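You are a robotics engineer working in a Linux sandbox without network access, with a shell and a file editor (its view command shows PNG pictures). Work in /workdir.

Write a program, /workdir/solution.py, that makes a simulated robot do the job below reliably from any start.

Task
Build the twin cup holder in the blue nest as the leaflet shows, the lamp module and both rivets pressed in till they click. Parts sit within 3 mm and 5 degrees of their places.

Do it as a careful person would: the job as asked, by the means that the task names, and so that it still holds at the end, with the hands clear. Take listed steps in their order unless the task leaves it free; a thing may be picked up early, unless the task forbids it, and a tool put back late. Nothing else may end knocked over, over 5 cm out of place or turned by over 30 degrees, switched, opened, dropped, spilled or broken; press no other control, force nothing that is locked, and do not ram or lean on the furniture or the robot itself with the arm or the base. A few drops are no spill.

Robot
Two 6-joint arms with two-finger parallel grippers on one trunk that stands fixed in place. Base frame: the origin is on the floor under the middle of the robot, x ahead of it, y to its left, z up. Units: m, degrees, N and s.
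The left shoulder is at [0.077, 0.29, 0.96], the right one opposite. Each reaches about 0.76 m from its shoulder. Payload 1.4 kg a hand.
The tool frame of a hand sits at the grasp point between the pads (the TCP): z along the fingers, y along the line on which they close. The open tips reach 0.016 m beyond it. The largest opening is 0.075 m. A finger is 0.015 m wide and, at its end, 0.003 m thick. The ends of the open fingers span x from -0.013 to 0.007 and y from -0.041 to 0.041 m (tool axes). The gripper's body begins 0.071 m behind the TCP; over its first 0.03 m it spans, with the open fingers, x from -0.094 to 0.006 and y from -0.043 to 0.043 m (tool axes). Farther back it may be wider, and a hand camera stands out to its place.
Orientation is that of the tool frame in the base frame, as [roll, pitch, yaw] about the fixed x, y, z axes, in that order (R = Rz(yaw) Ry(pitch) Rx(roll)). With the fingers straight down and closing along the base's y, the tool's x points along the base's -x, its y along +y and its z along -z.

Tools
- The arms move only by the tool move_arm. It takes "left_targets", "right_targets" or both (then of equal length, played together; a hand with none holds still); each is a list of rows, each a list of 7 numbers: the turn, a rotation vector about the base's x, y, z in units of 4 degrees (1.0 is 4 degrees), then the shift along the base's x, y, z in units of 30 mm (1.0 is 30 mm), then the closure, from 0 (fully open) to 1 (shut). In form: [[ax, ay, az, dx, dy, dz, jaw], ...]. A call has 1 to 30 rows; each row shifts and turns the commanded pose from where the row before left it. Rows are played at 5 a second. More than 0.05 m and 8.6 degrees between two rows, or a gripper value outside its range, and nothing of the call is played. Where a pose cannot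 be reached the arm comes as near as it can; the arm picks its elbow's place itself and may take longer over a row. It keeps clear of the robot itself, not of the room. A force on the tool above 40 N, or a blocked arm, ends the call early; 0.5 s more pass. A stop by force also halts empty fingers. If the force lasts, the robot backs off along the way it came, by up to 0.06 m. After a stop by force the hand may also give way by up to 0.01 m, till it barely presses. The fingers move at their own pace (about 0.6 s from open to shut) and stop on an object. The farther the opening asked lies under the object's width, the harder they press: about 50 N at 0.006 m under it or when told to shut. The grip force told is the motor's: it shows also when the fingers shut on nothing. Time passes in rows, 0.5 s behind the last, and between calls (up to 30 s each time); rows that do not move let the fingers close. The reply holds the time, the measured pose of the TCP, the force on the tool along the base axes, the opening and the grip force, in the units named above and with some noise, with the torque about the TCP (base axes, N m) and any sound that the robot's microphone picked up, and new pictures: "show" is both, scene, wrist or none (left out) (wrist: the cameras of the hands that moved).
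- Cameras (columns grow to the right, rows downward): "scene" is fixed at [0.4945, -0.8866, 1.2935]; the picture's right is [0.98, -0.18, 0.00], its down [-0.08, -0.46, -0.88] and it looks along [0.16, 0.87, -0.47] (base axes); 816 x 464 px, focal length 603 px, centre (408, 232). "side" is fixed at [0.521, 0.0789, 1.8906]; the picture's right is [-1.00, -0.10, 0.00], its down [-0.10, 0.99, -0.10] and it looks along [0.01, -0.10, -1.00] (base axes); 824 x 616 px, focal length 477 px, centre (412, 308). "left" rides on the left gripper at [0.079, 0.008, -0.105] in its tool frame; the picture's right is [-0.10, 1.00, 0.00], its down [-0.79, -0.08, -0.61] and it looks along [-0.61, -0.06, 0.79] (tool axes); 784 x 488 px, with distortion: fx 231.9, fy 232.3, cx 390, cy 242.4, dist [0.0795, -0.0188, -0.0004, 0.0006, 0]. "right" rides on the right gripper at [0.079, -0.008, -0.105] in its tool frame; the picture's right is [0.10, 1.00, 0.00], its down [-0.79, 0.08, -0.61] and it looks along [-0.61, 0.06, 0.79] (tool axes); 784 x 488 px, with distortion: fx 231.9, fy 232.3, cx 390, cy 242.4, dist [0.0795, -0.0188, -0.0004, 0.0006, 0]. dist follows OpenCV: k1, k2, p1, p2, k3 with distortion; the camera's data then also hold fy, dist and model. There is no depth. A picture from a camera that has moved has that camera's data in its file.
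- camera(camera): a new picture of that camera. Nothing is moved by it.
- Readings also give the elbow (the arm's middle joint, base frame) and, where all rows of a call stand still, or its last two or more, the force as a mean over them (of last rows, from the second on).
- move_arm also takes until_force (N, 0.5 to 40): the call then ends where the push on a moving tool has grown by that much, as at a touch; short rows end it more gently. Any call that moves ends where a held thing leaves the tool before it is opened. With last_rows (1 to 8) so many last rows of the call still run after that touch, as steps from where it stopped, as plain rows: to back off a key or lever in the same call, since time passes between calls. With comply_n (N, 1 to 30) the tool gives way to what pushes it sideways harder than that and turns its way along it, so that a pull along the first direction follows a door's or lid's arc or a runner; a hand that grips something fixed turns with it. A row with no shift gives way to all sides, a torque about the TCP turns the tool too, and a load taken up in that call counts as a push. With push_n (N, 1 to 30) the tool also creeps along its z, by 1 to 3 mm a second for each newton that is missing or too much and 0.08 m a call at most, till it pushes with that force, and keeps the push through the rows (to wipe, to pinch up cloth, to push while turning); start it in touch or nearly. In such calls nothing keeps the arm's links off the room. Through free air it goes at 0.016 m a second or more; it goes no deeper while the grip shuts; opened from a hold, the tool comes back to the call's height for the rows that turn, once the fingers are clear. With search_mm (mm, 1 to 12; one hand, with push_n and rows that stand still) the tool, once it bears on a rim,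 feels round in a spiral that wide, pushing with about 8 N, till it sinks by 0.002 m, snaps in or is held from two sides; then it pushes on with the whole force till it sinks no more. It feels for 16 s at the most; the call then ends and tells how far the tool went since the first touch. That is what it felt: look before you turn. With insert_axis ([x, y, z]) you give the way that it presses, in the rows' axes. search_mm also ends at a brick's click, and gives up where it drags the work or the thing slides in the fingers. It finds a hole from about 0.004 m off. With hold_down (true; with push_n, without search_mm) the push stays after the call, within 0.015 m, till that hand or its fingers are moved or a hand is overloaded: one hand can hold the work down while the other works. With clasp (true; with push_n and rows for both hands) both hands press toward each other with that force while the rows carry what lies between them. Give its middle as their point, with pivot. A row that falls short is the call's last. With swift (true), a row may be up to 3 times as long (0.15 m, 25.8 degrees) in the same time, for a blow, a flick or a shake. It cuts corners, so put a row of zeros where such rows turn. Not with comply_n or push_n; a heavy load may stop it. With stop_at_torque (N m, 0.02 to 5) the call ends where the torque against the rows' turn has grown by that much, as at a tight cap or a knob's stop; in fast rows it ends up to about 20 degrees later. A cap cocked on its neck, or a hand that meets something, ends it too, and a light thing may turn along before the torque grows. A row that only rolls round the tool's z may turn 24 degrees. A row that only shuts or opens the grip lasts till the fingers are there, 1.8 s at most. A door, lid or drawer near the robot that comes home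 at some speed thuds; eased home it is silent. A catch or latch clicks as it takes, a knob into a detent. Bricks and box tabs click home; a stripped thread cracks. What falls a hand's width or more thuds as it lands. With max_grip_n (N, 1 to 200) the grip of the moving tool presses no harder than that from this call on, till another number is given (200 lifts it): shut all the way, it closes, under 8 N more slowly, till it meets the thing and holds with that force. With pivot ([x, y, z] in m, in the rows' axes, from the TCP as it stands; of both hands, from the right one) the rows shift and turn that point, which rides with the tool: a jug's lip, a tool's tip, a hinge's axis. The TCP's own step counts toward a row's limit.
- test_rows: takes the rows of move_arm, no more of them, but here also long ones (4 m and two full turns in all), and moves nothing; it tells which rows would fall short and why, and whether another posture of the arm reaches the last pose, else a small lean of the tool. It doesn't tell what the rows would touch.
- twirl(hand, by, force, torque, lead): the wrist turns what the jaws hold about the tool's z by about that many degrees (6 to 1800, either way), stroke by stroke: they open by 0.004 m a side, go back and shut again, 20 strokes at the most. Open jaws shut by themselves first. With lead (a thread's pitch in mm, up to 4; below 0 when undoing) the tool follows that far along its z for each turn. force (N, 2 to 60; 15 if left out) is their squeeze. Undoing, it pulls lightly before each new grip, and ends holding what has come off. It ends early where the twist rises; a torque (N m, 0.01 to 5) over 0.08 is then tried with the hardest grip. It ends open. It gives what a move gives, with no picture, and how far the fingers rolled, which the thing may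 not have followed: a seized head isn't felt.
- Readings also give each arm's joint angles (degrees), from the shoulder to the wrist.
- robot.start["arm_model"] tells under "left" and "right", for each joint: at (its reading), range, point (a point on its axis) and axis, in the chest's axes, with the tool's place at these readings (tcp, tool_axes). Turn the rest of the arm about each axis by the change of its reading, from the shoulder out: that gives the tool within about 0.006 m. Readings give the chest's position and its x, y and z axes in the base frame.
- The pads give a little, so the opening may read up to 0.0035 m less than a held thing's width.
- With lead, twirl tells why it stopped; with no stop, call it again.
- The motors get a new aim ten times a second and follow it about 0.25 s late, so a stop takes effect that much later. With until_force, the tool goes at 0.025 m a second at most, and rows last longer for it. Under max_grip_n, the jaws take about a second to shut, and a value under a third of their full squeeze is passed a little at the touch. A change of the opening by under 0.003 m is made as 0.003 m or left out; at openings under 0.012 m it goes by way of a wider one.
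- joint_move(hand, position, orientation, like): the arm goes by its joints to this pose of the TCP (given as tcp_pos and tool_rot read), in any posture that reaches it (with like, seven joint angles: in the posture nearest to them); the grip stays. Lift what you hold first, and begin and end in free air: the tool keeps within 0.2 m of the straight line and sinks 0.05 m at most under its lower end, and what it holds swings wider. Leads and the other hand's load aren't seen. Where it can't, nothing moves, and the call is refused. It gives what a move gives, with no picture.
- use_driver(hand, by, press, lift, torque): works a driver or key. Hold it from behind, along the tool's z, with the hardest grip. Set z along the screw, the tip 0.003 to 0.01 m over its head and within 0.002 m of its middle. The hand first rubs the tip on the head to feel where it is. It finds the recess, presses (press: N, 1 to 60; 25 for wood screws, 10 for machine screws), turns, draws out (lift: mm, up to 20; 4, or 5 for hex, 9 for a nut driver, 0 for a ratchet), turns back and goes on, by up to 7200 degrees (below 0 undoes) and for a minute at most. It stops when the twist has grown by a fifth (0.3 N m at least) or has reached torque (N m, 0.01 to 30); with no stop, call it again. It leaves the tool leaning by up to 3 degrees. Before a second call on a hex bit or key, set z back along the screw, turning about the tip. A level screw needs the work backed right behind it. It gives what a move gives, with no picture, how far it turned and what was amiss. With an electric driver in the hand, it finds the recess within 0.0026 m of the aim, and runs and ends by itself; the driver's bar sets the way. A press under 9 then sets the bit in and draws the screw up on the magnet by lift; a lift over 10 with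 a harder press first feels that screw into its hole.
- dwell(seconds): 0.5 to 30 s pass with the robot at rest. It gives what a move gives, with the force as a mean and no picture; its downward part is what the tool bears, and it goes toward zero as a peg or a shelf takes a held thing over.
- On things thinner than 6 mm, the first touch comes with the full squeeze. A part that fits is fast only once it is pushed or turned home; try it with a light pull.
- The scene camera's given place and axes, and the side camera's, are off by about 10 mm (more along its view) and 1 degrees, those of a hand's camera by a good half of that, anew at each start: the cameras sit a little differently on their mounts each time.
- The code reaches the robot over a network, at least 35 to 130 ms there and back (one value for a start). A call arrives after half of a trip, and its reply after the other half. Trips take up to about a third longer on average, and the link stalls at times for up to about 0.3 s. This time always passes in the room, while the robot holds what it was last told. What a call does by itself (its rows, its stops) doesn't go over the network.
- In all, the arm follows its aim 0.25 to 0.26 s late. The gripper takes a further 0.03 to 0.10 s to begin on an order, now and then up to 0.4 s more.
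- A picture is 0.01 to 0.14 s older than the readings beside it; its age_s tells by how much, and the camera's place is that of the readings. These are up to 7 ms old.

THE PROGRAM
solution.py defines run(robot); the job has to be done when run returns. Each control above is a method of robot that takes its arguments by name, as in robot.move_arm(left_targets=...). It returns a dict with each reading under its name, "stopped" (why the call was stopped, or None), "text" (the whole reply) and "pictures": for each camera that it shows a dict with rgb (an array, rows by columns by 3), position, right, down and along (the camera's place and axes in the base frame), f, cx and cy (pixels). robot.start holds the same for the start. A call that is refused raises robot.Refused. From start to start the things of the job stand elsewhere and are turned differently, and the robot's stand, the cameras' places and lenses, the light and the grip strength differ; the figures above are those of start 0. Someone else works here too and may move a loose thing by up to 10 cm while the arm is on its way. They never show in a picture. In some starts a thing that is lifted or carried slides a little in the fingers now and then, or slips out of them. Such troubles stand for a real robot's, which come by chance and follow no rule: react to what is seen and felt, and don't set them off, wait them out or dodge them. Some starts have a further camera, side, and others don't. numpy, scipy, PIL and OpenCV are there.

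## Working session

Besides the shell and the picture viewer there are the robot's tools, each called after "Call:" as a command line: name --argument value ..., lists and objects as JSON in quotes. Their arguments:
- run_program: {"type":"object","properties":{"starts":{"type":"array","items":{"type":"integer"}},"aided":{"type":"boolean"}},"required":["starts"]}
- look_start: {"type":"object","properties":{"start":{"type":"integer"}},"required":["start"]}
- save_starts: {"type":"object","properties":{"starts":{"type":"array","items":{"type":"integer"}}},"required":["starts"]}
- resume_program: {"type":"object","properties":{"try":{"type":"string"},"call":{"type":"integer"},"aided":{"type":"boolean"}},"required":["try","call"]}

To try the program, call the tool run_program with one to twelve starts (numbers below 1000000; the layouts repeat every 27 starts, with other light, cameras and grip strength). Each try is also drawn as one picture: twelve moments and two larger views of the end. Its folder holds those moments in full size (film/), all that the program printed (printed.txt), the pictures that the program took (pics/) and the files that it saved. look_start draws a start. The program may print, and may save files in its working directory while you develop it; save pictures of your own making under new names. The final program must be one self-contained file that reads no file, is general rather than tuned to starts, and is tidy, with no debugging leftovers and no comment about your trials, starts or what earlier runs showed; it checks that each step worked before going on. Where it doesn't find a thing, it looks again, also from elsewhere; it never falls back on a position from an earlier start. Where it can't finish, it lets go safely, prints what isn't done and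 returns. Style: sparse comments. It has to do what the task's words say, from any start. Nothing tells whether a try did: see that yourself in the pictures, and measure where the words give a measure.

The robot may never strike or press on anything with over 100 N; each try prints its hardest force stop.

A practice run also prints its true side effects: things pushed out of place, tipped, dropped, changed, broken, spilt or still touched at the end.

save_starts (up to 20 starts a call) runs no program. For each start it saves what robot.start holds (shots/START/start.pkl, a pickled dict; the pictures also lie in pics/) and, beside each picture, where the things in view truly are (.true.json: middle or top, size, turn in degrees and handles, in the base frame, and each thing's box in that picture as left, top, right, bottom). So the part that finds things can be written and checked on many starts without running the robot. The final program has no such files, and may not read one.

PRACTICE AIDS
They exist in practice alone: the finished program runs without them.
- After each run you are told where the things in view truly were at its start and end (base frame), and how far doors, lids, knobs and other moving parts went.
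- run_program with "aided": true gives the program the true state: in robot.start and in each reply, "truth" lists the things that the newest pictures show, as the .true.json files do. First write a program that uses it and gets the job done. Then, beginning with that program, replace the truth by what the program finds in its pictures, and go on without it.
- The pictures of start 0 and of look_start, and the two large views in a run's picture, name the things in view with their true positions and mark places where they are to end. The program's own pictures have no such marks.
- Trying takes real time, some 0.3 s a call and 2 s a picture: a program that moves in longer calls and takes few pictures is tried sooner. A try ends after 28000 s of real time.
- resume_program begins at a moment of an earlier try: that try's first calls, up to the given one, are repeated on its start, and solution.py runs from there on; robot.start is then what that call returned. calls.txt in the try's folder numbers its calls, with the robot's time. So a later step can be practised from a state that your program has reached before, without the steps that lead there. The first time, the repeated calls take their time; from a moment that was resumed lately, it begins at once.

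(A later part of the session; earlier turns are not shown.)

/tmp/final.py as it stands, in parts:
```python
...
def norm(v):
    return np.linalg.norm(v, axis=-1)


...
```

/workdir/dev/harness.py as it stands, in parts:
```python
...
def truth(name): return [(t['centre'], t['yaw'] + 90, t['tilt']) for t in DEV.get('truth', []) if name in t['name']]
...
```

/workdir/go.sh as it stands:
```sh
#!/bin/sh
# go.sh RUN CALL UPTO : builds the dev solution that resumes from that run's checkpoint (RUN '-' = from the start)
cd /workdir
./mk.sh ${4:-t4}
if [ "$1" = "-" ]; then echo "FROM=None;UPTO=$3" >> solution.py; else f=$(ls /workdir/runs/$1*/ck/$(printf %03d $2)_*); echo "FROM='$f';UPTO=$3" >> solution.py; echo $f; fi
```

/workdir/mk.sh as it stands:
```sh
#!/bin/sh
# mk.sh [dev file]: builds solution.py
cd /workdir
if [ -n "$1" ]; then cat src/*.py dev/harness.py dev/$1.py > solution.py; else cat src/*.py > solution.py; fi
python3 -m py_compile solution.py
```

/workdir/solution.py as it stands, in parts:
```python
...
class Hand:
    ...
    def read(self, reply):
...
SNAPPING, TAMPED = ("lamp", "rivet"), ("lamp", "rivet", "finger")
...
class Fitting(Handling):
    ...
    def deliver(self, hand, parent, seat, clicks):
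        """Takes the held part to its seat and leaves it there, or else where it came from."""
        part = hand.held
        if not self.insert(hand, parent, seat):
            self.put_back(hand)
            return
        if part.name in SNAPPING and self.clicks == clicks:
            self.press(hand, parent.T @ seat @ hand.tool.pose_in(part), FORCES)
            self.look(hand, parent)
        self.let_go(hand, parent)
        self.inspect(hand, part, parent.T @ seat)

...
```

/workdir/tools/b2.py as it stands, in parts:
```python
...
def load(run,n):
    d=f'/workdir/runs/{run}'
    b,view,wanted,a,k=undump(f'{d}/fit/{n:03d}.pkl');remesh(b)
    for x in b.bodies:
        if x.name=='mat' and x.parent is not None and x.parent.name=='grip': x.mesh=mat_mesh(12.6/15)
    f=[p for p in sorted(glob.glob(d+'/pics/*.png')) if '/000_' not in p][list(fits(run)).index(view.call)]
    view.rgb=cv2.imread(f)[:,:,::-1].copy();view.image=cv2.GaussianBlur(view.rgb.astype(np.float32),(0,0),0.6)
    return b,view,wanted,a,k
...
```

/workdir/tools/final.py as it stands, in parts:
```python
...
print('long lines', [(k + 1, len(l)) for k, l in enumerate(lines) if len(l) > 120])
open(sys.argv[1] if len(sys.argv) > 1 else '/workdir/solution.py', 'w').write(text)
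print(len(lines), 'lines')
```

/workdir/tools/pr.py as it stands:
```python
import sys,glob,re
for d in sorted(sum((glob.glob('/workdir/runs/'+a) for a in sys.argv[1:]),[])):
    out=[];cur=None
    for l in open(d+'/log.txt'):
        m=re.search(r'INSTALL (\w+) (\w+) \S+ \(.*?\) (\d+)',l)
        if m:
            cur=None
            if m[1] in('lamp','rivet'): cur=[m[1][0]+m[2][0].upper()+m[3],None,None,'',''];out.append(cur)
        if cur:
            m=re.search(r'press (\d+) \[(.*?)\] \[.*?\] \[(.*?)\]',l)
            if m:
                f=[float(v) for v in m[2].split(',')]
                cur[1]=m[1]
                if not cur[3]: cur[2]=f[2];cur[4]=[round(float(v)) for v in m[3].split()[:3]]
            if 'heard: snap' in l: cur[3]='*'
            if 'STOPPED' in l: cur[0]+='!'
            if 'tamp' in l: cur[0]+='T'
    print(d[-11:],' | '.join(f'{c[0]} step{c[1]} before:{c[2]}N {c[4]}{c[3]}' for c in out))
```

```bash
cd /workdir && sed -i "s/m\[2\].split(',')/m[2].replace(',',' ').split()/" tools/pr.py && python3 tools/pr.py '037*' '040*' '044*'
```

```text
/037_start1 lR10! step13 before:8.8N [-1, 0, -3]* | rL22 step18 before:13.5N [1, 0, 1]* | rR10 step18 before:13.8N [1, -1, 1]*
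037_start11 lR13 step13 before:7.4N [-1, -1, -4]* | rL25 step18 before:12.9N [1, 0, 0]* | rR10 step18 before:13.7N [0, -1, 1]*
037_start12 lR37 step18 before:12.5N [1, -1, -1]* | rL16 step18 before:12.2N [1, 0, 2]* | rR28! step13 before:8.5N [0, 0, 0]*
037_start13 lR13 step18 before:13.0N [0, 0, -2]* | rL28 step13 before:5.3N [0, 0, 0]* | rR10 step18 before:11.3N [-1, -1, 1]*
037_start16 lR13 step18 before:13.9N [-1, -2, -2]* | rL25 step18 before:13.2N [2, 0, 2]* | rR19 step18 before:13.2N [0, -1, 1]*
/037_start2 lR16! step18 before:14.2N [0, -1, 0]* | rL25 step18 before:13.5N [2, 2, 1]* | rR13 step18 before:12.2N [0, 0, 1]*
037_start21 lR16 step18 before:11.6N [0, 0, -1]* | rL19 step18 before:12.4N [1, 1, 1]* | rR10 step18 before:12.5N [0, 0, 2]*
037_start23 lR31 step13 before:9.1N [-1, 0, -3]* | rL13 step18 before:13.1N [0, 0, 1]* | rR22 step18 before:12.8N [1, 0, 1]*
037_start26 lR49! step13 before:6.3N [-2, -1, -4]* | rL10 step18 before:12.1N [0, 1, 2]* | rR34! step18 before:13.5N [3, 0, 1]*
/037_start4 lR10 step18 before:11.6N [-1, 0, -1]* | rL22 step18 before:11.4N [2, 0, 2]* | rR10 step18 before:10.2N [-1, -2, 2]*
/037_start7 lR19 step18 before:12.2N [-2, -1, -2]* | rL25 step18 before:11.1N [2, 0, 1]* | rR13 step18 before:13.9N [0, 0, 2]*
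/037_start9 lR10 step13 before:7.3N [-1, 0, -4]* | rL28 step13 before:8.8N [0, 1, 0]* | rR10 step18 before:13.0N [0, -1, 0]*
040_start27 lR25 step18 before:11.9N [-1, 0, -1]* | rL16 step18 before:8.7N [1, -1, 2]* | rR16 step18 before:9.2N [0, 1, 2]*
040_start29 lR16! step18 before:13.2N [0, 0, -2]* | rL25 step18 before:12.2N [2, 0, 1]* | rR13 step18 before:11.5N [0, -1, 2]*
040_start30 lR28 step18 before:13.9N [1, 0, -2]* | rL19 step18 before:9.7N [2, 0, 1]* | rR19 step18 before:12.8N [0, -1, 1]*
040_start34 lR16 step13 before:6.1N [-1, 0, -4]* | rL25 step18 before:14.4N [1, -1, 1]* | rR13 step18 before:11.8N [-1, -1, 2]*
040_start35 lR28 step18 before:12.0N [1, 0, -3]* | rL13 step18 before:13.3N [0, 0, 1]* | rR19 step18 before:12.7N [1, 0, 1]*
040_start37 lR25 step18 before:13.8N [1, 0, -1]* | rL13 step18 before:12.0N [0, 1, 0]* | rR16 step18 before:11.5N [0, 0, 2]*
040_start40 lR16 step18 before:12.7N [1, -1, -3]* | rL28 step18 before:10.8N [2, 1, 1]* | rR10 step18 before:11.2N [0, 0, 1]*
040_start41 lR16 step18 before:12.4N [0, 2, -1]* | rL22 step18 before:12.5N [2, 2, 0]* | rR10! step18 before:11.4N [1, 0, 3]*
040_start43 lR13 step18 before:14.0N [0, -1, -2]* | rL25 step18 before:12.5N [1, 1, 2]* | rR19 step18 before:11.1N [1, -2, 1]*
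040_start45 lR10 step13 before:10.2N [-1, 0, -4]* | rL25 step18 before:13.1N [2, 1, 1]* | rR10! step18 before:12.0N [0, -1, 1]*
040_start51 lR37! step18 before:13.3N [1, -1, -2]* | rL13 step18 before:12.3N [1, 0, 1]* | rR25!! step18 before:13.4N [1, 0, 1]*
040_start52 lR19 step13 before:8.7N [-2, -1, -3]* | rL19 step18 before:13.5N [0, 0, 0]* | rR13! step18 before:10.8N [0, 1, 2]*
044_start56 lR19 step18 before:13.3N [0, 0, -2]* | rL28 step18 before:12.5N [1, -1, 1]* | rR13 step18 before:12.3N [1, -1, 1]*
044_start66 lR37 step18 before:12.6N [1, 0, -1]* | rL16 step18 before:12.4N [0, 0, 1]* | rR25 step13 before:7.7N [0, -1, 1]*
044_start67 lR13 step18 before:12.1N [-1, -1, -2]* | rL28 step18 before:12.3N [2, 1, 1]* | rR10 step18 before:11.4N [-1, 0, 2]*
044_start68 lR13 step18 before:11.6N [0, 0, -1]* | rL22 step18 before:13.8N [0, 1, 1]* | rR10 step18 before:11.4N [0, -1, 3]*
044_start69 lR13 step13 before:8.6N [-2, -1, -3]* | rL22 step18 before:12.1N [1, 1, 2]* | rR10 step22 before:14.0N [0, -1, 3]*
044_start70 lR13 step13 before:7.6N [-1, 0, -4]* | rL22 step18 before:11.8N [2, 0, 1]* | rR19 step13 before:9.7N [0, 0, 0]*
044_start71 lR10 step18 before:11.2N [1, 0, -2]* | rL22 step18 before:13.2N [1, 1, 0]* | rR10 step18 before:14.2N [-1, -1, 3]*
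044_start72 lR10 step13 before:10.9N [0, 0, -4]* | rL25 step13 before:6.4N [-1, 0, 1]* | rR10 step18 before:12.7N [-1, -2, 1]*
044_start73 lR10 step18 before:12.9N [0, -1, -2]* | rL31 step18 before:12.2N [3, 0, 1]* | rR10 step18 before:12.4N [0, -1, 2]*
044_start74 lR10 step18 before:12.7N [0, 0, -4]* | rL28 step18 before:10.4N [4, -1, 2]* | rR13 step13 before:9.3N [0, 0, -1]*
044_start75 lR16 step13 before:7.7N [-1, 0, -3]* | rL19! step34 before:25.5N [9, 0, 10]* | rR10 step18 before:12.4N [-1, 1, 2]*
044_start76 lR37 step18 before:13.1N [0, 0, -1]* | rL13 step18 before:10.8N [0, 1, 1]* | rR25 step18 before:13.5N [1, -1, 1]*
```

```bash
cd /workdir && grep -v " fit " runs/044_start75/log.txt | awk '/CHECKPOINT 12plate/{p=1} /CHECKPOINT 13rivet/{p=0} p' | cut -c1-250 | head -14; echo; for s in 73 74 71; do grep -v " fit " runs/044_start$s/log.txt | awk '/CHECKPOINT 12plate/{p=1} /CHECKPOINT 13rivet/{p=0} p' | grep "plunged\|shaken\|seen" | cut -c1-150; done; grep " fit " runs/044_start75/log.txt | awk '$1=="[203"||$1=="[211"||$1=="[200"' | cut -c1-200; python3 - <<'E'
import json
for l in open('/workdir/runs/044_start75/truth.txt'):
    c,t=json.loads(l)
    if 198<=c<=214: print(c,[(x['name'][-5:],x['centre'],x['tilt']) for x in t if ('rivet' in x['name'] or 'hous' in x['name'] or 'plate' in x['name']) and abs(x['centre'][1])<.15])
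E
```

```text
[189 463s] CHECKPOINT 12plate
[189 463s] INSTALL rivet left 2.58101868347038 (0, 0, 2, 0, 16) 19 0.0 -30.00000000000003
[192 471s] fetch miss 33.75624505879942 [ 0.23  0.74  0.38 -0.52  0.54  0.46]
[193 474s] fetch miss 1.771746591387089 [ 0.22  0.85  0.36 -0.6   0.7   0.38]
[194 476s] at part [ 0.11 -0.52  0.8   0.06  0.24 -0.11]
[195 477s] gap 14.6
[197 485s] place miss 1.22 [ 0.79 -0.59 22.46  0.1  -0.3  -0.16] [ 0.3  -0.09  0.45 -0.54  0.67  0.37] grip [-0.49  0.18  0.01 -0.19 -0.78  0.07] ERR [0.2 0.1 1.2 2. ]
[198 487s] place miss 1.26 [ 0.74 -0.55 23.8   0.11 -0.66  0.01] [ 0.26 -0.    0.36 -0.4   0.64  0.33] grip [-0.56  0.18  0.11 -0.28 -1.16  0.1 ] ERR [0.2 0.1 0.9 2. ]
[199 490s] place miss 2.23 [ 1.63  0.45 29.82  0.07 -0.9  -0.21] [ 0.27  0.53  0.68 -0.66  0.66  0.54] grip [-0.62  0.18  0.22 -0.35 -1.36  0.12] ERR [-0.2  0.7  0.9  2. ]
[200 492s] place miss 0.96 [-0.28 -0.91 23.64  0.08 -0.1   0.21] [ 0.23  0.53  0.76 -0.73  0.63  0.43] grip [-0.69  0.17  0.31 -0.41 -1.47  0.14] ERR [-0.8  0.9  1.   2. ]
[201 494s] plunged [ 0.52 -0.85  2.17  0.18 -0.3   0.34]
[202 498s] shaken [ 0.57  1.13  0.88  0.17 -0.09  0.14]
[203 499s] seen [ 0.87 -0.02  1.08  0.31  0.1   0.09] ERR [-1.   1.5  1.6  2. ]
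[204 500s] press 7 [-7.9, 4.0, 5.0] [-0.13  2.12  2.07  1.08 -0.07 -0.26] [-0.11 -0.16  0.47 -0.23  0.1   0.01]

[208 527s] plunged [ 0.92 -0.17  1.09 -0.01 -0.32  0.12]
[209 527s] seen [ 0.5  -0.56  1.04  0.01 -0.4   0.14] ERR [-0.1  2.3  1.5  0. ]
[207 541s] plunged [ 1.16 -0.15  6.53  0.21 -0.66  0.06]
[208 545s] shaken [-0.72  0.51  1.17  0.16 -0.06 -0.04]
[209 546s] seen [-0.17  0.1   1.04  0.31 -0.05 -0.11] ERR [-0.   0.3  1.4  2. ]
[207 535s] plunged [ 1.08 -0.18  3.46 -0.18 -0.47  0.09]
[208 539s] shaken [ 0.21  1.63  0.63  0.22  0.   -0.06]
[209 539s] seen [ 0.45  0.1   0.85  0.13 -0.09 -0.29] ERR [-0.7  1.7  1.8  0. ]
[200 492s] fit 235 0.0s rivet:30/0.89/0.1
[200 492s] fit 236 0.2s mat:19/0.91/0.3 ring:153/0.82/0.3 finger:17/0.36/0.3 finger:13/0.35/0.3 finger:19/0.80/0.3 housing:44/0.80/0.3 mat:38/0.94/0.2 ring:77/0.91/0.2 finger:17/0.81/0.2 finger:7/0.57
[203 499s] fit 237 0.0s rivet:22/0.88/0.1
[203 499s] fit 238 0.3s mat:25/0.87/1.0 ring:165/0.80/1.0 finger:25/0.37/1.0 finger:15/0.23/1.0 finger:20/0.85/1.1 housing:58/0.79/1.0 mat:26/0.88/1.1 ring:83/0.88/1.1 finger:22/0.78/1.1 plate:661/0.7
198 [('using', [0.453, 0.015, 0.784], 0), ('plate', [0.453, 0.015, 0.82], 0), ('rivet', [0.492, 0.014, 0.844], 2)]
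199 [('using', [0.453, 0.015, 0.784], 0), ('plate', [0.453, 0.015, 0.82], 0), ('rivet', [0.493, 0.015, 0.85], 2)]
200 [('using', [0.453, 0.015, 0.784], 0), ('plate', [0.453, 0.015, 0.82], 0), ('rivet', [0.49, 0.015, 0.844], 2)]
201 [('using', [0.453, 0.014, 0.784], 0), ('plate', [0.453, 0.015, 0.82], 0), ('rivet', [0.491, 0.015, 0.823], 2)]
202 [('using', [0.453, 0.014, 0.784], 0), ('plate', [0.453, 0.015, 0.82], 0), ('rivet', [0.491, 0.015, 0.822], 2)]
203 [('using', [0.453, 0.014, 0.784], 0), ('plate', [0.453, 0.015, 0.82], 0), ('rivet', [0.491, 0.015, 0.822], 2)]
204 [('using', [0.453, 0.014, 0.784], 0), ('plate', [0.453, 0.015, 0.82], 0), ('rivet', [0.491, 0.015, 0.822], 2)]
205 [('using', [0.453, 0.014, 0.784], 0), ('plate', [0.453, 0.015, 0.82], 0), ('rivet', [0.491, 0.015, 0.821], 2)]
206 [('using', [0.453, 0.014, 0.784], 0), ('plate', [0.453, 0.015, 0.82], 0), ('rivet', [0.491, 0.015, 0.82], 2)]
207 [('using', [0.453, 0.014, 0.784], 0), ('plate', [0.453, 0.015, 0.82], 0), ('rivet', [0.491, 0.015, 0.82], 2)]
208 [('using', [0.453, 0.015, 0.784], 0), ('plate', [0.453, 0.015, 0.82], 0), ('rivet', [0.491, 0.015, 0.82], 1)]
209 [('using', [0.453, 0.015, 0.784], 0), ('plate', [0.453, 0.015, 0.82], 0), ('rivet', [0.491, 0.015, 0.82], 1)]
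210 [('using', [0.454, 0.014, 0.784], 0), ('plate', [0.454, 0.015, 0.82], 0), ('rivet', [0.492, 0.015, 0.821], 1)]
211 [('using', [0.454, 0.014, 0.784], 0), ('plate', [0.454, 0.015, 0.82], 0), ('rivet', [0.492, 0.015, 0.821], 1)]
212 [('using', [0.454, 0.014, 0.784], 0), ('plate', [0.454, 0.015, 0.82], 0), ('rivet', [0.492, 0.015, 0.821], 1)]
213 [('using', [0.454, 0.014, 0.784], 0), ('plate', [0.454, 0.015, 0.82], 0), ('rivet', [0.492, 0.015, 0.821], 0)]
214 [('using', [0.454, 0.014, 0.784], 0), ('plate', [0.453, 0.015, 0.82], 0), ('rivet', [0.492, 0.015, 0.821], 0)]
```

```bash
cd /workdir && for d in runs/0[234]*; do [ -f $d/log.txt ] && grep -H "LOST\|GIVEUP\|put back\|NOTE tamp" $d/log.txt | sed 's/runs.//; s/.log.txt:/ /' ; done | cut -c1-90 | tr '\n' ';' | cut -c1-3500; ./go.sh - 0 16; python3 - <<'E'
s=open('/workdir/solution.py').read()
a="        if part.name in SNAPPING and self.clicks == clicks:\n"
assert s.count(a)==1
open('/workdir/solution.py','w').write(s.replace(a,"        if False:\n"))
E
```

```text
021_start11 [23 54s] LOST nest;021_start3 [9 19s] LOST nest;021_start3 [30 65s] LOST nest;021_start4 [54 125s] LOST mat;021_start7 [20 42s] LOST nest;021_start7 [37 81s] LOST housing;021_start8 [50 122s] LOST nest;022_start11 [92 221s] LOST housing;022_start11 [103 254s] LOST housing;022_start11 [111 279s] LOST housing;022_start11 [122 313s] LOST housing;022_start11 [136 353s] LOST housing;022_start11 [145 381s] LOST housing;022_start11 [153 407s] LOST housing;022_start11 [162 435s] LOST housing;022_start11 [165 443s] GIVEUP GiveUp('a finger could not be fitted');022_start12 [112 270s] LOST finger;022_start12 [121 290s] GIVEUP GiveUp('a finger was not found again');022_start13 [152 383s] LOST finger;022_start13 [168 423s] LOST housing;022_start13 [177 450s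] GIVEUP GiveUp('the nest was not found again');022_start14 [102 259s] LOST finger;022_start14 [112 284s] LOST finger;022_start14 [117 297s] LOST finger;022_start14 [122 310s] LOST finger;022_start14 [127 323s] LOST finger;022_start14 [132 336s] LOST finger;022_start14 [137 350s] LOST finger;022_start14 [144 366s] GIVEUP GiveUp('a finger could not be fitted');022_start3 [117 280s] LOST finger;022_start3 [124 296s] GIVEUP GiveUp('a finger lies where it cannot be taken');022_start4 [142 338s] LOST housing;022_start4 [151 366s] GIVEUP GiveUp('the nest was not found again');022_start8 [173 450s] GIVEUP GiveUp('a finger would not go in');023_start16 [209 523s] LOST plate;023_start16 [218 553s] GIVEUP GiveUp('a plate was not found again');023_start17 [54 143s] LOST mat;023_start20 [197 526s] LOST plate;023_start20 [206 552s] GIVEUP GiveUp('a plate was not found again');023_start21 [300 840s] GIVEUP GiveUp('the nest was not found again');023_start22 [163 419s] LOST finger;023_start22 [168 429s] LOST finger;023_start22 [173 440s] LOST finger;023_start22 [182 460s] LOST finger;023_start22 [187 472s] LOST finger;023_start22 [193 485s] LOST finger;023_start22 [198 496s] LOST finger;023_start22 [204 510s] LOST finger;023_start22 [207 515s] GIVEUP GiveUp('a finger could not be fitted');023_start23 [238 590s] LOST rivet;023_start24 [233 580s] LOST rivet;024_start20 [29 62s] LOST housing;024_start20 [53 133s] LOST plate;024_start24 [10 22s] LOST nest;024_start24 [13 29s] GIVEUP GiveUp('the nest could not be brought within reach');024_start7 [58 139s] LOST nest;024_start7 [65 157s] LOST nest;024_start7 [72 178s] LOST nest;024_start7 [79 195s] LOST nest;024_start7 [86 214s] LOST nest;024_start7 [93 234s] LOST nest;026_start16 [39 87s] LOST housing;028_start20 [52 129s] LOST mat;028_start21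 [9 21s] LOST nest;028_start21 [290 697s] GIVEUP GiveUp('the nest is not back in its place');028_start26 [10 23s] LOST nest;028_start4 [258 634s] NOTE put back rivet;028_start4 [297 733s] LOST rivet;028_start4 [321 779s] NOTE tamp rivet;028_start4 [329 798s] NOTE tamp rivet;028_start4 [330 800s] LOST rivet;028_start4 [335 812s] LOST rivet;032_start22 [456 1079s] GIVEUP GiveUp('the nest is not back in its place');033_start22 [364 893s] GIVEUP Lost('the housing was lost from view');035_start22 [295 722s] LOST nest;035_start22 [303 752s] LOST nest;035_start22 [312 789s] LOST nest;035_start22 [315 801s] GIVEUP GiveUp('a ring lies off centre');037_start1 [38 85s] LOST mat;037_start12 [401 973s] GIVEUP GiveUp('a ring may lie off centre');037_start13 [374 929s] GIVEUP GiveUp('a ring may lie off centre');037_start16 [317 760s] GIVEUP GiveUp('the nest is not back in its place');037_start2 [339 828s] GIVEUP GiveUp('a ring may l
```

Call:
run_program --starts '[12,24,25,26,11,9]' --aided true

```text
start 12: the program ran to its end; ended at 807 s after 341 calls; force stops 0; side effects: none; picture: runs/045_start12/film.png
truly, at the start (base frame, m): assembly nest middle [0.692, 0.096, 0.749], turned -82.0 degrees; holder housing middle [0.685, 0.409, 0.798], turned -86.0 degrees; trim plate middle [0.69, -0.215, 0.773], turned -95.0 degrees; well mat middle [0.545, 0.485, 0.774], turned -86.0 degrees; light ring middle [0.553, 0.375, 0.773], turned -86.0 degrees; centring finger middle [0.453, 0.481, 0.774], turned -86.0 degrees; centring finger middle [0.457, 0.427, 0.774], turned -86.0 degrees; centring finger middle [0.461, 0.372, 0.774], turned -86.0 degrees; well mat middle [0.565, -0.116, 0.774], turned -95.0 degrees; light ring middle [0.555, -0.227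, 0.773], turned -95.0 degrees; centring finger middle [0.473, -0.105, 0.774], turned -95.0 degrees; centring finger middle [0.468, -0.16, 0.774], turned -95.0 degrees; centring finger middle [0.463, -0.215, 0.774], turned -95.0 degrees; push rivet middle [0.56, 0.289, 0.758], turned -86.0 degrees; push rivet middle [0.547, -0.313, 0.758], turned -95.0 degrees; lamp module middle [0.464, -0.28, 0.761], turned -95.0 degrees
truly, at the end (base frame, m): assembly nest middle [0.673, 0.09, 0.749], turned -92.0 degrees; holder housing middle [0.673, 0.09, 0.784], turned -91.0 degrees; trim plate middle [0.673, 0.09, 0.82], turned -91.0 degrees; well mat middle [0.672, 0.147, 0.764], turned -90.0 degrees; light ring middle [0.671, 0.148, 0.81], turned -90.0 degrees; centring finger middle [0.71, 0.125, 0.794], turned -121.0 degrees; centring finger middle [0.637, 0.126, 0.794], turned 119.0 degrees; centring finger middle [0.675, 0.189, 0.794], turned -1.0 degrees; well mat middle [0.673, 0.035, 0.764], turned -90.0 degrees; light ring middle [0.671, 0.033, 0.81], turned 1.0 degrees; centring finger middle [0.635, 0.056, 0.794], turned 59.0 degrees; centring finger middle [0.709, 0.055, 0.794], turned -61.0 degrees; centring finger middle [0.67, -0.008, 0.794], turned 179.0 degrees; push rivet middle [0.711, 0.089, 0.821], turned -121.0 degrees; push rivet middle [0.635, 0.091, 0.821], turned -46.0 degrees; lamp module middle [0.672, 0.09, 0.805], turned -91.0 degrees
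The cup holder is built.

start 24: the program ran to its end; ended at 605 s after 273 calls; force stops 0; side effects: none; picture: runs/045_start24/film.png
truly, at the start (base frame, m): assembly nest middle [0.644, 0.092, 0.749], turned -93.0 degrees; holder housing middle [0.692, 0.374, 0.798], turned -91.0 degrees; trim plate middle [0.684, -0.211, 0.773], turned -94.0 degrees; well mat middle [0.56, 0.464, 0.774], turned -91.0 degrees; light ring middle [0.558, 0.353, 0.773], turned -91.0 degrees; centring finger middle [0.468, 0.469, 0.774], turned -91.0 degrees; centring finger middle [0.467, 0.414, 0.774], turned -91.0 degrees; centring finger middle [0.465, 0.359, 0.774], turned -91.0 degrees; well mat middle [0.557, -0.114, 0.774], turned -94.0 degrees; light ring middle [0.549, -0.225, 0.773], turned -94.0 degrees; centring finger middle [0.466, -0.104, 0.774], turned -94.0 degrees; centring finger middle [0.461, -0.159, 0.774], turned -94.0 degrees; centring finger middle [0.457, -0.214, 0.774], turned -94.0 degrees; push rivet middle [0.556, 0.267, 0.758], turned -91.0 degrees; push rivet middle [0.542, -0.311, 0.758], turned -94.0 degrees; lamp module middle [0.458, -0.279, 0.761], turned -94.0 degrees
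truly, at the end (base frame, m): assembly nest middle [0.619, 0.089, 0.749], turned -93.0 degrees; holder housing middle [0.618, 0.089, 0.784], turned -93.0 degrees; trim plate middle [0.684, -0.211, 0.773], turned -94.0 degrees; well mat middle [0.62, 0.145, 0.764], turned -93.0 degrees; light ring middle [0.558, 0.353, 0.773], turned -91.0 degrees; centring finger middle [0.656, 0.121, 0.794], turned -123.0 degrees; centring finger middle [0.583, 0.125, 0.794], turned 117.0 degrees; centring finger middle [0.623, 0.186, 0.794], turned -3.0 degrees; well mat middle [0.613, 0.033, 0.764], turned -93.0 degrees; light ring middle [0.549, -0.225, 0.773], turned -94.0 degrees; centring finger middle [0.58, 0.057, 0.794], turned 57.0 degrees; centring finger middle [0.652, 0.052, 0.794], turned -63.0 degrees; centring finger middle [0.612, -0.009, 0.794], turned 177.0 degrees; push rivet middle [0.556, 0.267, 0.758], turned -91.0 degrees; push rivet middle [0.542, -0.311, 0.758], turned -94.0 degrees; lamp module middle [0.617, 0.089, 0.81], turned -93.0 degrees
Not done: a lamp could not be fitted; not fitted: lamp, ring, ring, plate, rivet, rivet

start 25: the program ran to its end; ended at 729 s after 313 calls; force stops 0; side effects: none; picture: runs/045_start25/film.png
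truly, at the start (base frame, m): assembly nest middle [0.64, 0.029, 0.749], turned -89.0 degrees; holder housing middle [0.677, 0.334, 0.798], turned -89.0 degrees; trim plate middle [0.679, -0.247, 0.773], turned -87.0 degrees; well mat middle [0.541, 0.418, 0.774], turned -89.0 degrees; light ring middle [0.543, 0.307, 0.773], turned -89.0 degrees; centring finger middle [0.448, 0.419, 0.774], turned -89.0 degrees; centring finger middle [0.45, 0.364, 0.774], turned -89.0 degrees; centring finger middle [0.451, 0.309, 0.774], turned -89.0 degrees; well mat middle [0.541, -0.166, 0.774], turned -87.0 degrees; light ring middle [0.546, -0.277, 0.773], turned -87.0 degrees; centring finger middle [0.449, -0.168, 0.774], turned -87.0 degrees; centring finger middle [0.451, -0.223, 0.774], turned -87.0 degrees; centring finger middle [0.454, -0.278, 0.774], turned -87.0 degrees; push rivet middle [0.545, 0.221, 0.758], turned -89.0 degrees; push rivet middle [0.551, -0.363, 0.758], turned -87.0 degrees; lamp module middle [0.464, -0.342, 0.761], turned -87.0 degrees
truly, at the end (base frame, m): assembly nest middle [0.619, 0.041, 0.749], turned -96.0 degrees; holder housing middle [0.619, 0.041, 0.784], turned -96.0 degrees; trim plate middle [0.619, 0.041, 0.82], turned -95.0 degrees; well mat middle [0.622, 0.097, 0.764], turned -96.0 degrees; light ring middle [0.623, 0.097, 0.81], turned -96.0 degrees; centring finger middle [0.658, 0.072, 0.794], turned -126.0 degrees; centring finger middle [0.585, 0.079, 0.794], turned 114.0 degrees; centring finger middle [0.628, 0.138, 0.794], turned -6.0 degrees; well mat middle [0.612, -0.014, 0.764], turned -96.0 degrees; light ring middle [0.613, -0.015, 0.81], turned -5.0 degrees; centring finger middle [0.651, 0.003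, 0.794], turned -66.0 degrees; centring finger middle [0.578, 0.01, 0.794], turned 54.0 degrees; centring finger middle [0.609, -0.056, 0.794], turned 174.0 degrees; push rivet middle [0.657, 0.037, 0.821], turned -140.0 degrees; push rivet middle [0.581, 0.045, 0.821], turned -50.0 degrees; lamp module middle [0.618, 0.041, 0.805], turned -95.0 degrees
The cup holder is built.

start 26: the program ran to its end; ended at 755 s after 313 calls; force stops 0; side effects: none; picture: runs/045_start26/film.png
truly, at the start (base frame, m): assembly nest middle [0.64, 0.14, 0.749], turned -90.0 degrees; holder housing middle [0.685, 0.42, 0.798], turned -91.0 degrees; trim plate middle [0.686, -0.142, 0.773], turned -92.0 degrees; well mat middle [0.552, 0.51, 0.774], turned -91.0 degrees; light ring middle [0.55, 0.399, 0.773], turned -91.0 degrees; centring finger middle [0.46, 0.515, 0.774], turned -91.0 degrees; centring finger middle [0.459, 0.46, 0.774], turned -91.0 degrees; centring finger middle [0.458, 0.405, 0.774], turned -91.0 degrees; well mat middle [0.556, -0.049, 0.774], turned -92.0 degrees; light ring middle [0.551, -0.16, 0.773], turned -92.0 degrees; centring finger middle [0.464, -0.042, 0.774], turned -92.0 degrees; centring finger middle [0.462, -0.097, 0.774], turned -92.0 degrees; centring finger middle [0.459, -0.152, 0.774], turned -92.0 degrees; push rivet middle [0.549, 0.313, 0.758], turned -91.0 degrees; push rivet middle [0.548, -0.246, 0.758], turned -92.0 degrees; lamp module middle [0.463, -0.217, 0.761], turned -92.0 degrees
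truly, at the end (base frame, m): assembly nest middle [0.622, 0.137, 0.749], turned -97.0 degrees; holder housing middle [0.622, 0.137, 0.784], turned -96.0 degrees; trim plate middle [0.621, 0.137, 0.82], turned -96.0 degrees; well mat middle [0.626, 0.192, 0.764], turned -96.0 degrees; light ring middle [0.626, 0.194, 0.81], turned -117.0 degrees; centring finger middle [0.662, 0.167, 0.794], turned -126.0 degrees; centring finger middle [0.589, 0.175, 0.794], turned 113.0 degrees; centring finger middle [0.632, 0.234, 0.794], turned -7.0 degrees; well mat middle [0.614, 0.082, 0.764], turned -97.0 degrees; light ring middle [0.615, 0.081, 0.81], turned -65.0 degrees; centring finger middle [0.654, 0.098, 0.794], turned -66.0 degrees; centring finger middle [0.581, 0.106, 0.794], turned 54.0 degrees; centring finger middle [0.611, 0.039, 0.794], turned 174.0 degrees; push rivet middle [0.659, 0.133, 0.821], turned -112.0 degrees; push rivet middle [0.584, 0.141, 0.821], turned -51.0 degrees; lamp module middle [0.621, 0.137, 0.805], turned -96.0 degrees
The cup holder is built.

start 11: the program ran to its end; ended at 803 s after 340 calls; force stops 0; side effects: none; picture: runs/045_start11/film.png
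truly, at the start (base frame, m): assembly nest middle [0.534, -0.016, 0.749], turned -99.0 degrees; holder housing middle [0.576, 0.273, 0.798], turned -98.0 degrees; trim plate middle [0.597, -0.303, 0.773], turned -89.0 degrees; well mat middle [0.456, 0.379, 0.774], turned -98.0 degrees; light ring middle [0.44, 0.269, 0.773], turned -98.0 degrees; centring finger middle [0.365, 0.395, 0.774], turned -98.0 degrees; centring finger middle [0.358, 0.341, 0.774], turned -98.0 degrees; centring finger middle [0.35, 0.286, 0.774], turned -98.0 degrees; well mat middle [0.461, -0.219, 0.774], turned -89.0 degrees; light ring middle [0.463, -0.33, 0.773], turned -89.0 degrees; centring finger middle [0.369, -0.218, 0.774], turned -89.0 degrees; centring finger middle [0.37, -0.273, 0.774], turned -89.0 degrees; centring finger middle [0.371, -0.328, 0.774], turned -89.0 degrees; push rivet middle [0.428, 0.184, 0.758], turned -98.0 degrees; push rivet middle [0.465, -0.416, 0.758], turned -89.0 degrees; lamp module middle [0.379, -0.393, 0.761], turned -89.0 degrees
truly, at the end (base frame, m): assembly nest middle [0.498, 0.0, 0.749], turned -91.0 degrees; holder housing middle [0.498, 0.0, 0.784], turned -91.0 degrees; trim plate middle [0.497, 0.001, 0.82], turned -91.0 degrees; well mat middle [0.497, 0.057, 0.764], turned -91.0 degrees; light ring middle [0.497, 0.057, 0.81], turned -61.0 degrees; centring finger middle [0.534, 0.035, 0.794], turned -121.0 degrees; centring finger middle [0.461, 0.035, 0.794], turned 119.0 degrees; centring finger middle [0.499, 0.099, 0.794], turned 0.0 degrees; well mat middle [0.495, -0.056, 0.764], turned -90.0 degrees; light ring middle [0.496, -0.057, 0.81], turned -61.0 degrees; centring finger middle [0.533, -0.035, 0.794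], turned -61.0 degrees; centring finger middle [0.46, -0.034, 0.794], turned 59.0 degrees; centring finger middle [0.496, -0.098, 0.794], turned 179.0 degrees; push rivet middle [0.536, 0.0, 0.821], turned -120.0 degrees; push rivet middle [0.46, 0.001, 0.821], turned -91.0 degrees; lamp module middle [0.497, 0.0, 0.805], turned -91.0 degrees
The cup holder is built.

start 9: the program ran to its end; ended at 723 s after 303 calls; force stops 0; side effects: none; picture: runs/045_start9/film.png
truly, at the start (base frame, m): assembly nest middle [0.59, -0.06, 0.749], turned -90.0 degrees; holder housing middle [0.64, 0.234, 0.798], turned -85.0 degrees; trim plate middle [0.655, -0.335, 0.773], turned -90.0 degrees; well mat middle [0.498, 0.308, 0.774], turned -85.0 degrees; light ring middle [0.508, 0.198, 0.773], turned -85.0 degrees; centring finger middle [0.406, 0.303, 0.774], turned -85.0 degrees; centring finger middle [0.411, 0.248, 0.774], turned -85.0 degrees; centring finger middle [0.416, 0.193, 0.774], turned -85.0 degrees; well mat middle [0.52, -0.249, 0.774], turned -90.0 degrees; light ring middle [0.521, -0.36, 0.773], turned -90.0 degrees; centring finger middle [0.428, -0.246, 0.774], turned -90.0 degrees; centring finger middle [0.428, -0.301, 0.774], turned -90.0 degrees; centring finger middle [0.429, -0.356, 0.774], turned -90.0 degrees; push rivet middle [0.516, 0.112, 0.758], turned -85.0 degrees; push rivet middle [0.521, -0.446, 0.758], turned -90.0 degrees; lamp module middle [0.435, -0.421, 0.761], turned -90.0 degrees
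truly, at the end (base frame, m): assembly nest middle [0.571, -0.064, 0.749], turned -90.0 degrees; holder housing middle [0.571, -0.064, 0.784], turned -90.0 degrees; trim plate middle [0.571, -0.063, 0.82], turned -90.0 degrees; well mat middle [0.569, -0.007, 0.764], turned -90.0 degrees; light ring middle [0.57, -0.007, 0.81], turned -57.0 degrees; centring finger middle [0.607, -0.029, 0.794], turned -120.0 degrees; centring finger middle [0.534, -0.029, 0.794], turned 120.0 degrees; centring finger middle [0.57, 0.035, 0.794], turned 0.0 degrees; well mat middle [0.569, -0.119, 0.764], turned -90.0 degrees; light ring middle [0.571, -0.121, 0.81], turned -59.0 degrees; centring finger middle [0.607, -0.098, 0.794], turned -60.0 degrees; centring finger middle [0.534, -0.098, 0.794], turned 60.0 degrees; centring finger middle [0.57, -0.162, 0.794], turned -180.0 degrees; push rivet middle [0.609, -0.064, 0.821], turned -135.0 degrees; push rivet middle [0.533, -0.064, 0.821], turned -75.0 degrees; lamp module middle [0.57, -0.064, 0.805], turned -90.0 degrees
The cup holder is built.
```

```bash
cd /workdir; grep -v " fit " runs/045_start24/log.txt | awk '/CHECKPOINT 8finger/{p=1} /GIVEUP/{p=0} p' | grep -v "fetch miss\|place miss" | cut -c1-170 | head -50; python3 - <<'E'
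import json
last=None
for l in open('/workdir/runs/045_start24/truth.txt'):
    c,t=json.loads(l)
    r=[(x['name'][-5:],x['centre'],x['tilt']) for x in t if ('lamp' in x['name'] or 'hous' in x['name']) and abs(x['centre'][1]-.09)<.1]
    if 140<=c<=200 and r!=last and len(r)==2: print(c,r);last=r
E
python3 tools/pr.py '045*'; grep -c "NOTE tamp" runs/045*/log.txt
```

```text
[156 383s] CHECKPOINT 8finger
[156 383s] INSTALL lamp right 4.710329746865209 (0, 0, 1.5, 0, 17.6) 37 0.0 0.0
[160 392s] at part [-0.04  0.21 -0.64  0.22  0.17  0.18]
[161 394s] gap 16.7
[166 412s] plunged [ 1.51  0.84  9.16  0.15 -0.64 -0.34]
[167 415s] shaken [ 1.47 -0.44  8.17 -0.13 -0.52 -0.09]
[168 416s] seen [-0.02  0.07  8.48 -0.07 -0.5   0.04] ERR [-1.1 -0.   0.5  2. ]
[170 421s] RESULT lamp [-0.2  -0.14  7.99 -0.03 -0.11 -0.08] 54.55621593779902 0.3473041460160953
[170 421s] LOST lamp
[173 426s] NOTE seek lamp 38.03382965751987 0.5542244572139803 [-1.17  4.96 -7.79  0.15 -0.45 12.92] ERR [ 1.2 -3.8  6.9 22. ]
[173 426s] INSTALL lamp left 3.25 (0, 0, 1.5, -90, 27.7) 10 0.0 0.0
[176 435s] LOST lamp
[179 441s] NOTE seek lamp 38.020790725946426 0.6652507168275684 [ -1.02  -2.06  -2.25  -0.31   0.15 -13.68] ERR [ 3.9  1.   7.5 22. ]
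[179 441s] NOTE tamp lamp
[186 458s] press 7 [-9.8, 4.9, 11.2] [ 0.18  4.09  1.13 -1.95  0.23  0.33] [ 4.81  3.29 -6.7  -0.05  0.46  0.32]
[187 460s] press 13 [-0.1, 0.7, 17.6] [ 0.12  5.27  3.13 -2.8   0.33  0.32] [ 5.08  2.99 -5.62 -0.36  0.95  0.42]
[188 461s] press 18 [1.4, 0.3, 23.4] [ 0.1   6.93  3.55 -2.37  0.46  0.41] [ 5.58  3.09 -4.48 -0.34  0.85  0.52]
[189 462s] press 22 [-0.2, 2.2, 25.3] [ 0.03  8.01  4.32 -2.46  0.41  0.23] [ 6.03  3.09 -3.57 -0.56  0.93  0.42]
[190 463s] press 26 [-2.1, 1.6, 27.9] [ 0.11  8.89  4.74 -2.45  0.59  0.27] [ 8.46  4.45 -0.02 -0.79  1.52  0.43]
[191 464s] press 30 [0.0, 1.0, 30.8] [ 0.18  9.46  5.27 -1.63  0.41  0.34] [ 7.9   5.33  6.04 -1.09  1.41  0.43]
[192 466s] STOPPED stopped in row 3 (left hand): the arm was blocked (hand on something outside); the commanded pose is now the measured one
[192 466s] TEXT ['stopped in row 3 (left hand): the arm was blocked (hand on something outside); the commanded pose is now the measured one']
[192 466s] press 34 [1.1, -0.3, 4.0] [0. 0. 0. 0. 0. 0.] [ 1.83  4.79 -5.4  -0.56  0.24  0.22]
[194 469s] RESULT lamp [-3.42  0.48  3.07 -0.86  0.75 -1.13] 44.76466906815767 0.5949290739800878
[194 469s] NOTE tamp lamp
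[200 483s] press 7 [-5.1, 3.1, 7.9] [ 0.16  2.98  0.75 -0.06  0.97  0.46] [ 1.8   0.1  -4.19  0.76  0.19  0.33]
[201 484s] press 13 [-7.5, 4.1, 13.9] [ 0.16  4.39  2.29 -0.46  1.    0.35] [ 2.35  0.28 -2.84  0.52  0.57  0.24]
[202 485s] press 18 [-0.3, -0.1, 17.9] [ 0.07  5.83  3.21 -0.36  0.95  0.27] [ 2.59 -0.21 -2.09  0.42  0.57  0.24]
[203 486s] press 22 [-4.8, 2.4, 21.0] [ 0.14  6.83  4.   -0.32  1.11  0.44] [ 2.87  0.15 -0.64  0.43  0.77  0.34]
[204 488s] press 26 [-2.0, 0.6, 24.4] [ 0.09  7.98  4.39 -0.2   1.08  0.37] [4.83 0.64 1.18 0.22 1.06 0.34]
[205 489s] press 30 [0.9, -0.6, 28.1] [ 0.09  8.78  5.14 -0.16  1.2   0.35] [6.2  0.8  4.12 0.1  1.45 0.35]
[206 490s] press 34 [-1.8, 0.7, 30.5] [ 0.11  9.66  5.83 -0.08  1.18  0.35] [ 7.31  1.36  6.81 -0.12  1.74  0.36]
[208 493s] RESULT lamp [-3.5  -0.2   3.33 -1.03  0.67 -0.43] 55.70831710100174 0.589169840813289
[208 493s] NOTE tamp lamp
[212 502s] press 7 [-9.3, 4.7, 7.6] [ 0.19  3.07  0.92 -0.4   1.06  0.07] [ 2.31  0.05 -4.18  0.71  0.66  0.08]
[213 503s] press 13 [-5.0, 3.4, 12.6] [ 0.13  4.61  2.28 -0.53  1.12  0.12] [ 2.63 -0.37 -2.96  0.62  0.86  0.18]
[214 504s] press 18 [1.1, -0.6, 19.2] [ 0.17  6.1   2.99 -0.24  1.19  0.17] [ 2.76 -0.09 -1.76  0.62  0.86  0.18]
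[215 506s] press 22 [-2.9, 2.7, 20.9] [ 0.17  7.26  3.65 -0.21  1.17  0.08] [ 3.22  0.19 -0.95  0.5   0.95  0.08]
[216 507s] press 26 [-0.2, 0.0, 26.0] [ 0.18  8.36  4.04 -0.14  1.2   0.16] [5.35 1.14 1.14 0.3  1.34 0.19]
[217 508s] press 30 [1.4, -1.6, 28.5] [ 0.16  9.2   4.95 -0.27  1.18  0.13] [6.13 1.3  3.18 0.08 1.63 0.19]
[218 509s] press 34 [1.5, -0.6, 30.9] [ 0.12 10.12  5.38  0.06  1.25  0.09] [ 7.88  1.33  6.57 -0.03  1.92  0.2 ]
[220 512s] RESULT lamp [-3.43 -0.09  3.3  -1.3   0.52 -0.72] 56.02340307831764 0.570430023748423
162 [('using', [0.471, 0.09, 0.784], 0), ('odule', [0.471, 0.091, 0.847], 0)]
163 [('using', [0.471, 0.09, 0.784], 0), ('odule', [0.471, 0.091, 0.824], 0)]
164 [('using', [0.471, 0.09, 0.784], 0), ('odule', [0.47, 0.089, 0.82], 1)]
165 [('using', [0.471, 0.09, 0.784], 0), ('odule', [0.473, 0.09, 0.823], 1)]
166 [('using', [0.473, 0.091, 0.784], 0), ('odule', [0.473, 0.091, 0.814], 2)]
167 [('using', [0.473, 0.091, 0.784], 0), ('odule', [0.472, 0.091, 0.813], 2)]
169 [('using', [0.473, 0.091, 0.784], 0), ('odule', [0.471, 0.091, 0.811], 22)]
182 [('using', [0.473, 0.091, 0.784], 0), ('odule', [0.471, 0.091, 0.811], 21)]
184 [('using', [0.473, 0.091, 0.784], 0), ('odule', [0.471, 0.091, 0.811], 20)]
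188 [('using', [0.473, 0.091, 0.784], 0), ('odule', [0.471, 0.091, 0.811], 19)]
190 [('using', [0.473, 0.091, 0.784], 0), ('odule', [0.471, 0.091, 0.811], 18)]
191 [('using', [0.473, 0.091, 0.784], 0), ('odule', [0.472, 0.091, 0.808], 10)]
192 [('using', [0.473, 0.091, 0.784], 0), ('odule', [0.472, 0.091, 0.809], 10)]
045_start11 lR13 stepNone before:NoneN  | lR19T step34 before:27.5N [6, -2, 2]* | rL25T step18 before:12.3N [0, -2, 1]* | rR10T step13 before:8.5N [0, -1, 0]*
045_start12 lR37T step30 before:26.4N [5, 2, -3]* | rL16T step18 before:11.4N [0, 0, 1]* | rR25T step18 before:12.0N [1, 1, 0]*
045_start24 lR37 stepNone before:NoneN  | lL10T!TT step34 before:30.9N [8, 1, 7]
045_start25 lR19T step30 before:26.4N [4, 2, 0]* | rL19T step18 before:11.4N [1, 1, 0]* | rR13T step18 before:12.4N [0, 2, 0]*
045_start26 lR49T step30 before:25.7N [5, 2, -1]* | rL10T step13 before:7.1N [-1, 1, -1]* | rR34T step18 before:14.9N [1, 0, 0]*
/045_start9 lR10T step26 before:21.1N [2, -3, -2]* | rL25T step13 before:7.3N [1, -1, -1]* | rR10T step18 before:11.6N [0, -1, 0]*
runs/045_start11/log.txt:3
runs/045_start12/log.txt:3
runs/045_start24/log.txt:3
runs/045_start25/log.txt:3
runs/045_start26/log.txt:3
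runs/045_start9/log.txt:3
```

```bash
cd /workdir && cat > tools/home.py <<'E'
import sys,glob,re,json,numpy as np
rows=[]
for d in sum((glob.glob('/workdir/runs/'+a) for a in sys.argv[1:]),[]):
    m=re.search(r'HOME \[(.*?)\] \[(.*?)\]',open(d+'/log.txt').read())
    if not m: continue
    h,e=[np.array(g.split(),float) for g in m.groups()]
    T=[(c,x) for c,t in map(json.loads,open(d+'/truth.txt')) for x in t if 'nest' in x['name']]
    a,b=T[0][1],T[-1][1]
    a0=np.array(a['centre'][:2])*1000;b0=np.array(b['centre'][:2])*1000
    rows.append((a0[0],f"{d[-11:]} true0 {a0.round()} {a['yaw']+90:+.0f} homeErr {(h[:2]-a0).round()} endErr {(e[:2]-b0).round()} est short {(e[:2]-h[:2]).round()} true {(b0-a0).round()} ={np.linalg.norm(b0-a0):.0f} dyaw {b['yaw']-a['yaw']:+.0f}"))
for r in sorted(rows): print(r[1])
E
python3 tools/home.py '040*' '044*' '045*'
```

```text
045_start11 true0 [534. -16.] -9 homeErr [-3.  3.] endErr [  3. -13.] est short [-30.  -0.] true [-36.  16.] =39 dyaw +8
044_start69 true0 [563.  -6.] -4 homeErr [-2. -5.] endErr [-4. -9.] est short [-33.   1.] true [-31.   4.] =31 dyaw +2
/045_start9 true0 [590. -60.] +0 homeErr [12.  2.] endErr [ 3. 11.] est short [-28.   6.] true [-19.  -4.] =19 dyaw +0
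044_start71 true0 [590. -10.] +0 homeErr [ 3. -4.] endErr [  1. -12.] est short [-27.  -5.] true [-26.   3.] =26 dyaw +1
044_start73 true0 [590. -60.] +0 homeErr [-10.   2.] endErr [-9. -8.] est short [-28.  -2.] true [-29.   8.] =30 dyaw +7
044_start74 true0 [590. -60.] +0 homeErr [23. -0.] endErr [19.  4.] est short [-30.   9.] true [-26.   5.] =26 dyaw +6
040_start41 true0 [603. -21.] -3 homeErr [-19.  -1.] endErr [-14. -10.] est short [-24.   8.] true [-29.  17.] =34 dyaw -4
044_start68 true0 [603. -21.] -3 homeErr [-19.  -2.] endErr [-14. -15.] est short [-29.   7.] true [-34.  20.] =39 dyaw +0
040_start45 true0 [613. -13.] +11 homeErr [-0.  5.] endErr [ 5. -9.] est short [-30. -17.] true [-35.  -4.] =35 dyaw -2
044_start72 true0 [613. -13.] +11 homeErr [-1.  5.] endErr [ 5. -8.] est short [-25. -14.] true [-30.   0.] =30 dyaw +1
044_start75 true0 [625.   0.] -6 homeErr [-5. -2.] endErr [-11.  -2.] est short [-27.   4.] true [-21.   4.] =21 dyaw -2
040_start30 true0 [639.  32.] +1 homeErr [0. 3.] endErr [-3.  9.] est short [-26.   7.] true [-23.   2.] =23 dyaw -9
040_start35 true0 [640.  90.] +0 homeErr [3. 0.] endErr [-5. -1.] est short [-28.  -4.] true [-21.  -2.] =21 dyaw +3
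040_start37 true0 [640.  40.] +0 homeErr [ 2. -9.] endErr [ -6. -11.] est short [-28.  16.] true [-21.  18.] =28 dyaw -7
040_start52 true0 [640.  29.] +1 homeErr [  6. -20.] endErr [  0. -23.] est short [-30.   5.] true [-25.   8.] =26 dyaw -7
045_start25 true0 [640.  29.] +1 homeErr [  6. -19.] endErr [ -1. -23.] est short [-27.   8.] true [-21.  12.] =24 dyaw -7
045_start26 true0 [640. 140.] +0 homeErr [3. 3.] endErr [-1.  8.] est short [-22.   2.] true [-18.  -3.] =18 dyaw -7
044_start76 true0 [641.  90.] +3 homeErr [-1. -4.] endErr [-5. -6.] est short [-30.   1.] true [-26.   3.] =26 dyaw -9
040_start51 true0 [644.  92.] -3 homeErr [-3.  6.] endErr [-8.  6.] est short [-30.  -2.] true [-25.  -2.] =25 dyaw +0
045_start24 true0 [644.  92.] -3 homeErr [-2.  5.] endErr [-7.  8.] est short [-29.  -1.] true [-25.  -3.] =25 dyaw +0
040_start43 true0 [647. -14.] +8 homeErr [ 6. -8.] endErr [-5.  4.] est short [-19.   5.] true [-8. -7.] =11 dyaw -12
044_start70 true0 [647. -14.] +8 homeErr [  8. -10.] endErr [-5.  3.] est short [-28.   7.] true [-15.  -6.] =16 dyaw -12
040_start27 true0 [648.  32.] -4 homeErr [-7. -5.] endErr [-15. -14.] est short [-26.   5.] true [-19.  14.] =24 dyaw -3
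040_start34 true0 [666.  -4.] +5 homeErr [9. 6.] endErr [1. 5.] est short [-25.   5.] true [-17.   6.] =18 dyaw -4
040_start40 true0 [668. -13.] -1 homeErr [ 1. 12.] endErr [0. 2.] est short [-28.  -3.] true [-28.   7.] =29 dyaw +6
044_start67 true0 [668. -13.] -1 homeErr [ 2. 10.] endErr [-0.  2.] est short [-19.   6.] true [-17.  13.] =21 dyaw +10
040_start29 true0 [681.   2.] -16 homeErr [ -1. -13.] endErr [ -7. -13.] est short [-19.  -2.] true [-13.  -2.] =13 dyaw +13
044_start56 true0 [681.   2.] -16 homeErr [  0. -12.] endErr [ -7. -13.] est short [-27.  -3.] true [-20.  -2.] =20 dyaw +13
044_start66 true0 [692.  96.] +8 homeErr [ -1. -10.] endErr [-5. -7.] est short [-19.  -0.] true [-15.  -4.] =16 dyaw -12
045_start12 true0 [692.  96.] +8 homeErr [ -1. -10.] endErr [-5. -6.] est short [-22.  -2.] true [-19.  -6.] =20 dyaw -10
```

```bash
cd /workdir && ls shots | tr '\n' ' '; python3 - <<'E'
import json,glob
f=sorted(glob.glob('/workdir/shots/0/pics/*.true.json')+glob.glob('/workdir/shots/0/*.true.json'))
print(f)
t=json.load(open(f[0]))
print([x['name'] for x in (t if isinstance(t,list) else t['things'])])
E
```

```text
0 1 10 11 12 13 14 15 16 17 18 19 2 20 21 22 23 24 25 26 27 28 29 3 4 5 6 7 8 9 ['/workdir/shots/0/pics/000_left.true.json', '/workdir/shots/0/pics/000_right.true.json', '/workdir/shots/0/pics/000_scene.true.json', '/workdir/shots/0/pics/000_side.true.json']
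['assembly nest', 'holder housing', 'trim plate', 'well mat', 'light ring', 'centring finger', 'centring finger', 'centring finger', 'well mat', 'light ring', 'centring finger', 'centring finger', 'centring finger', 'push rivet', 'push rivet', 'lamp module']
```

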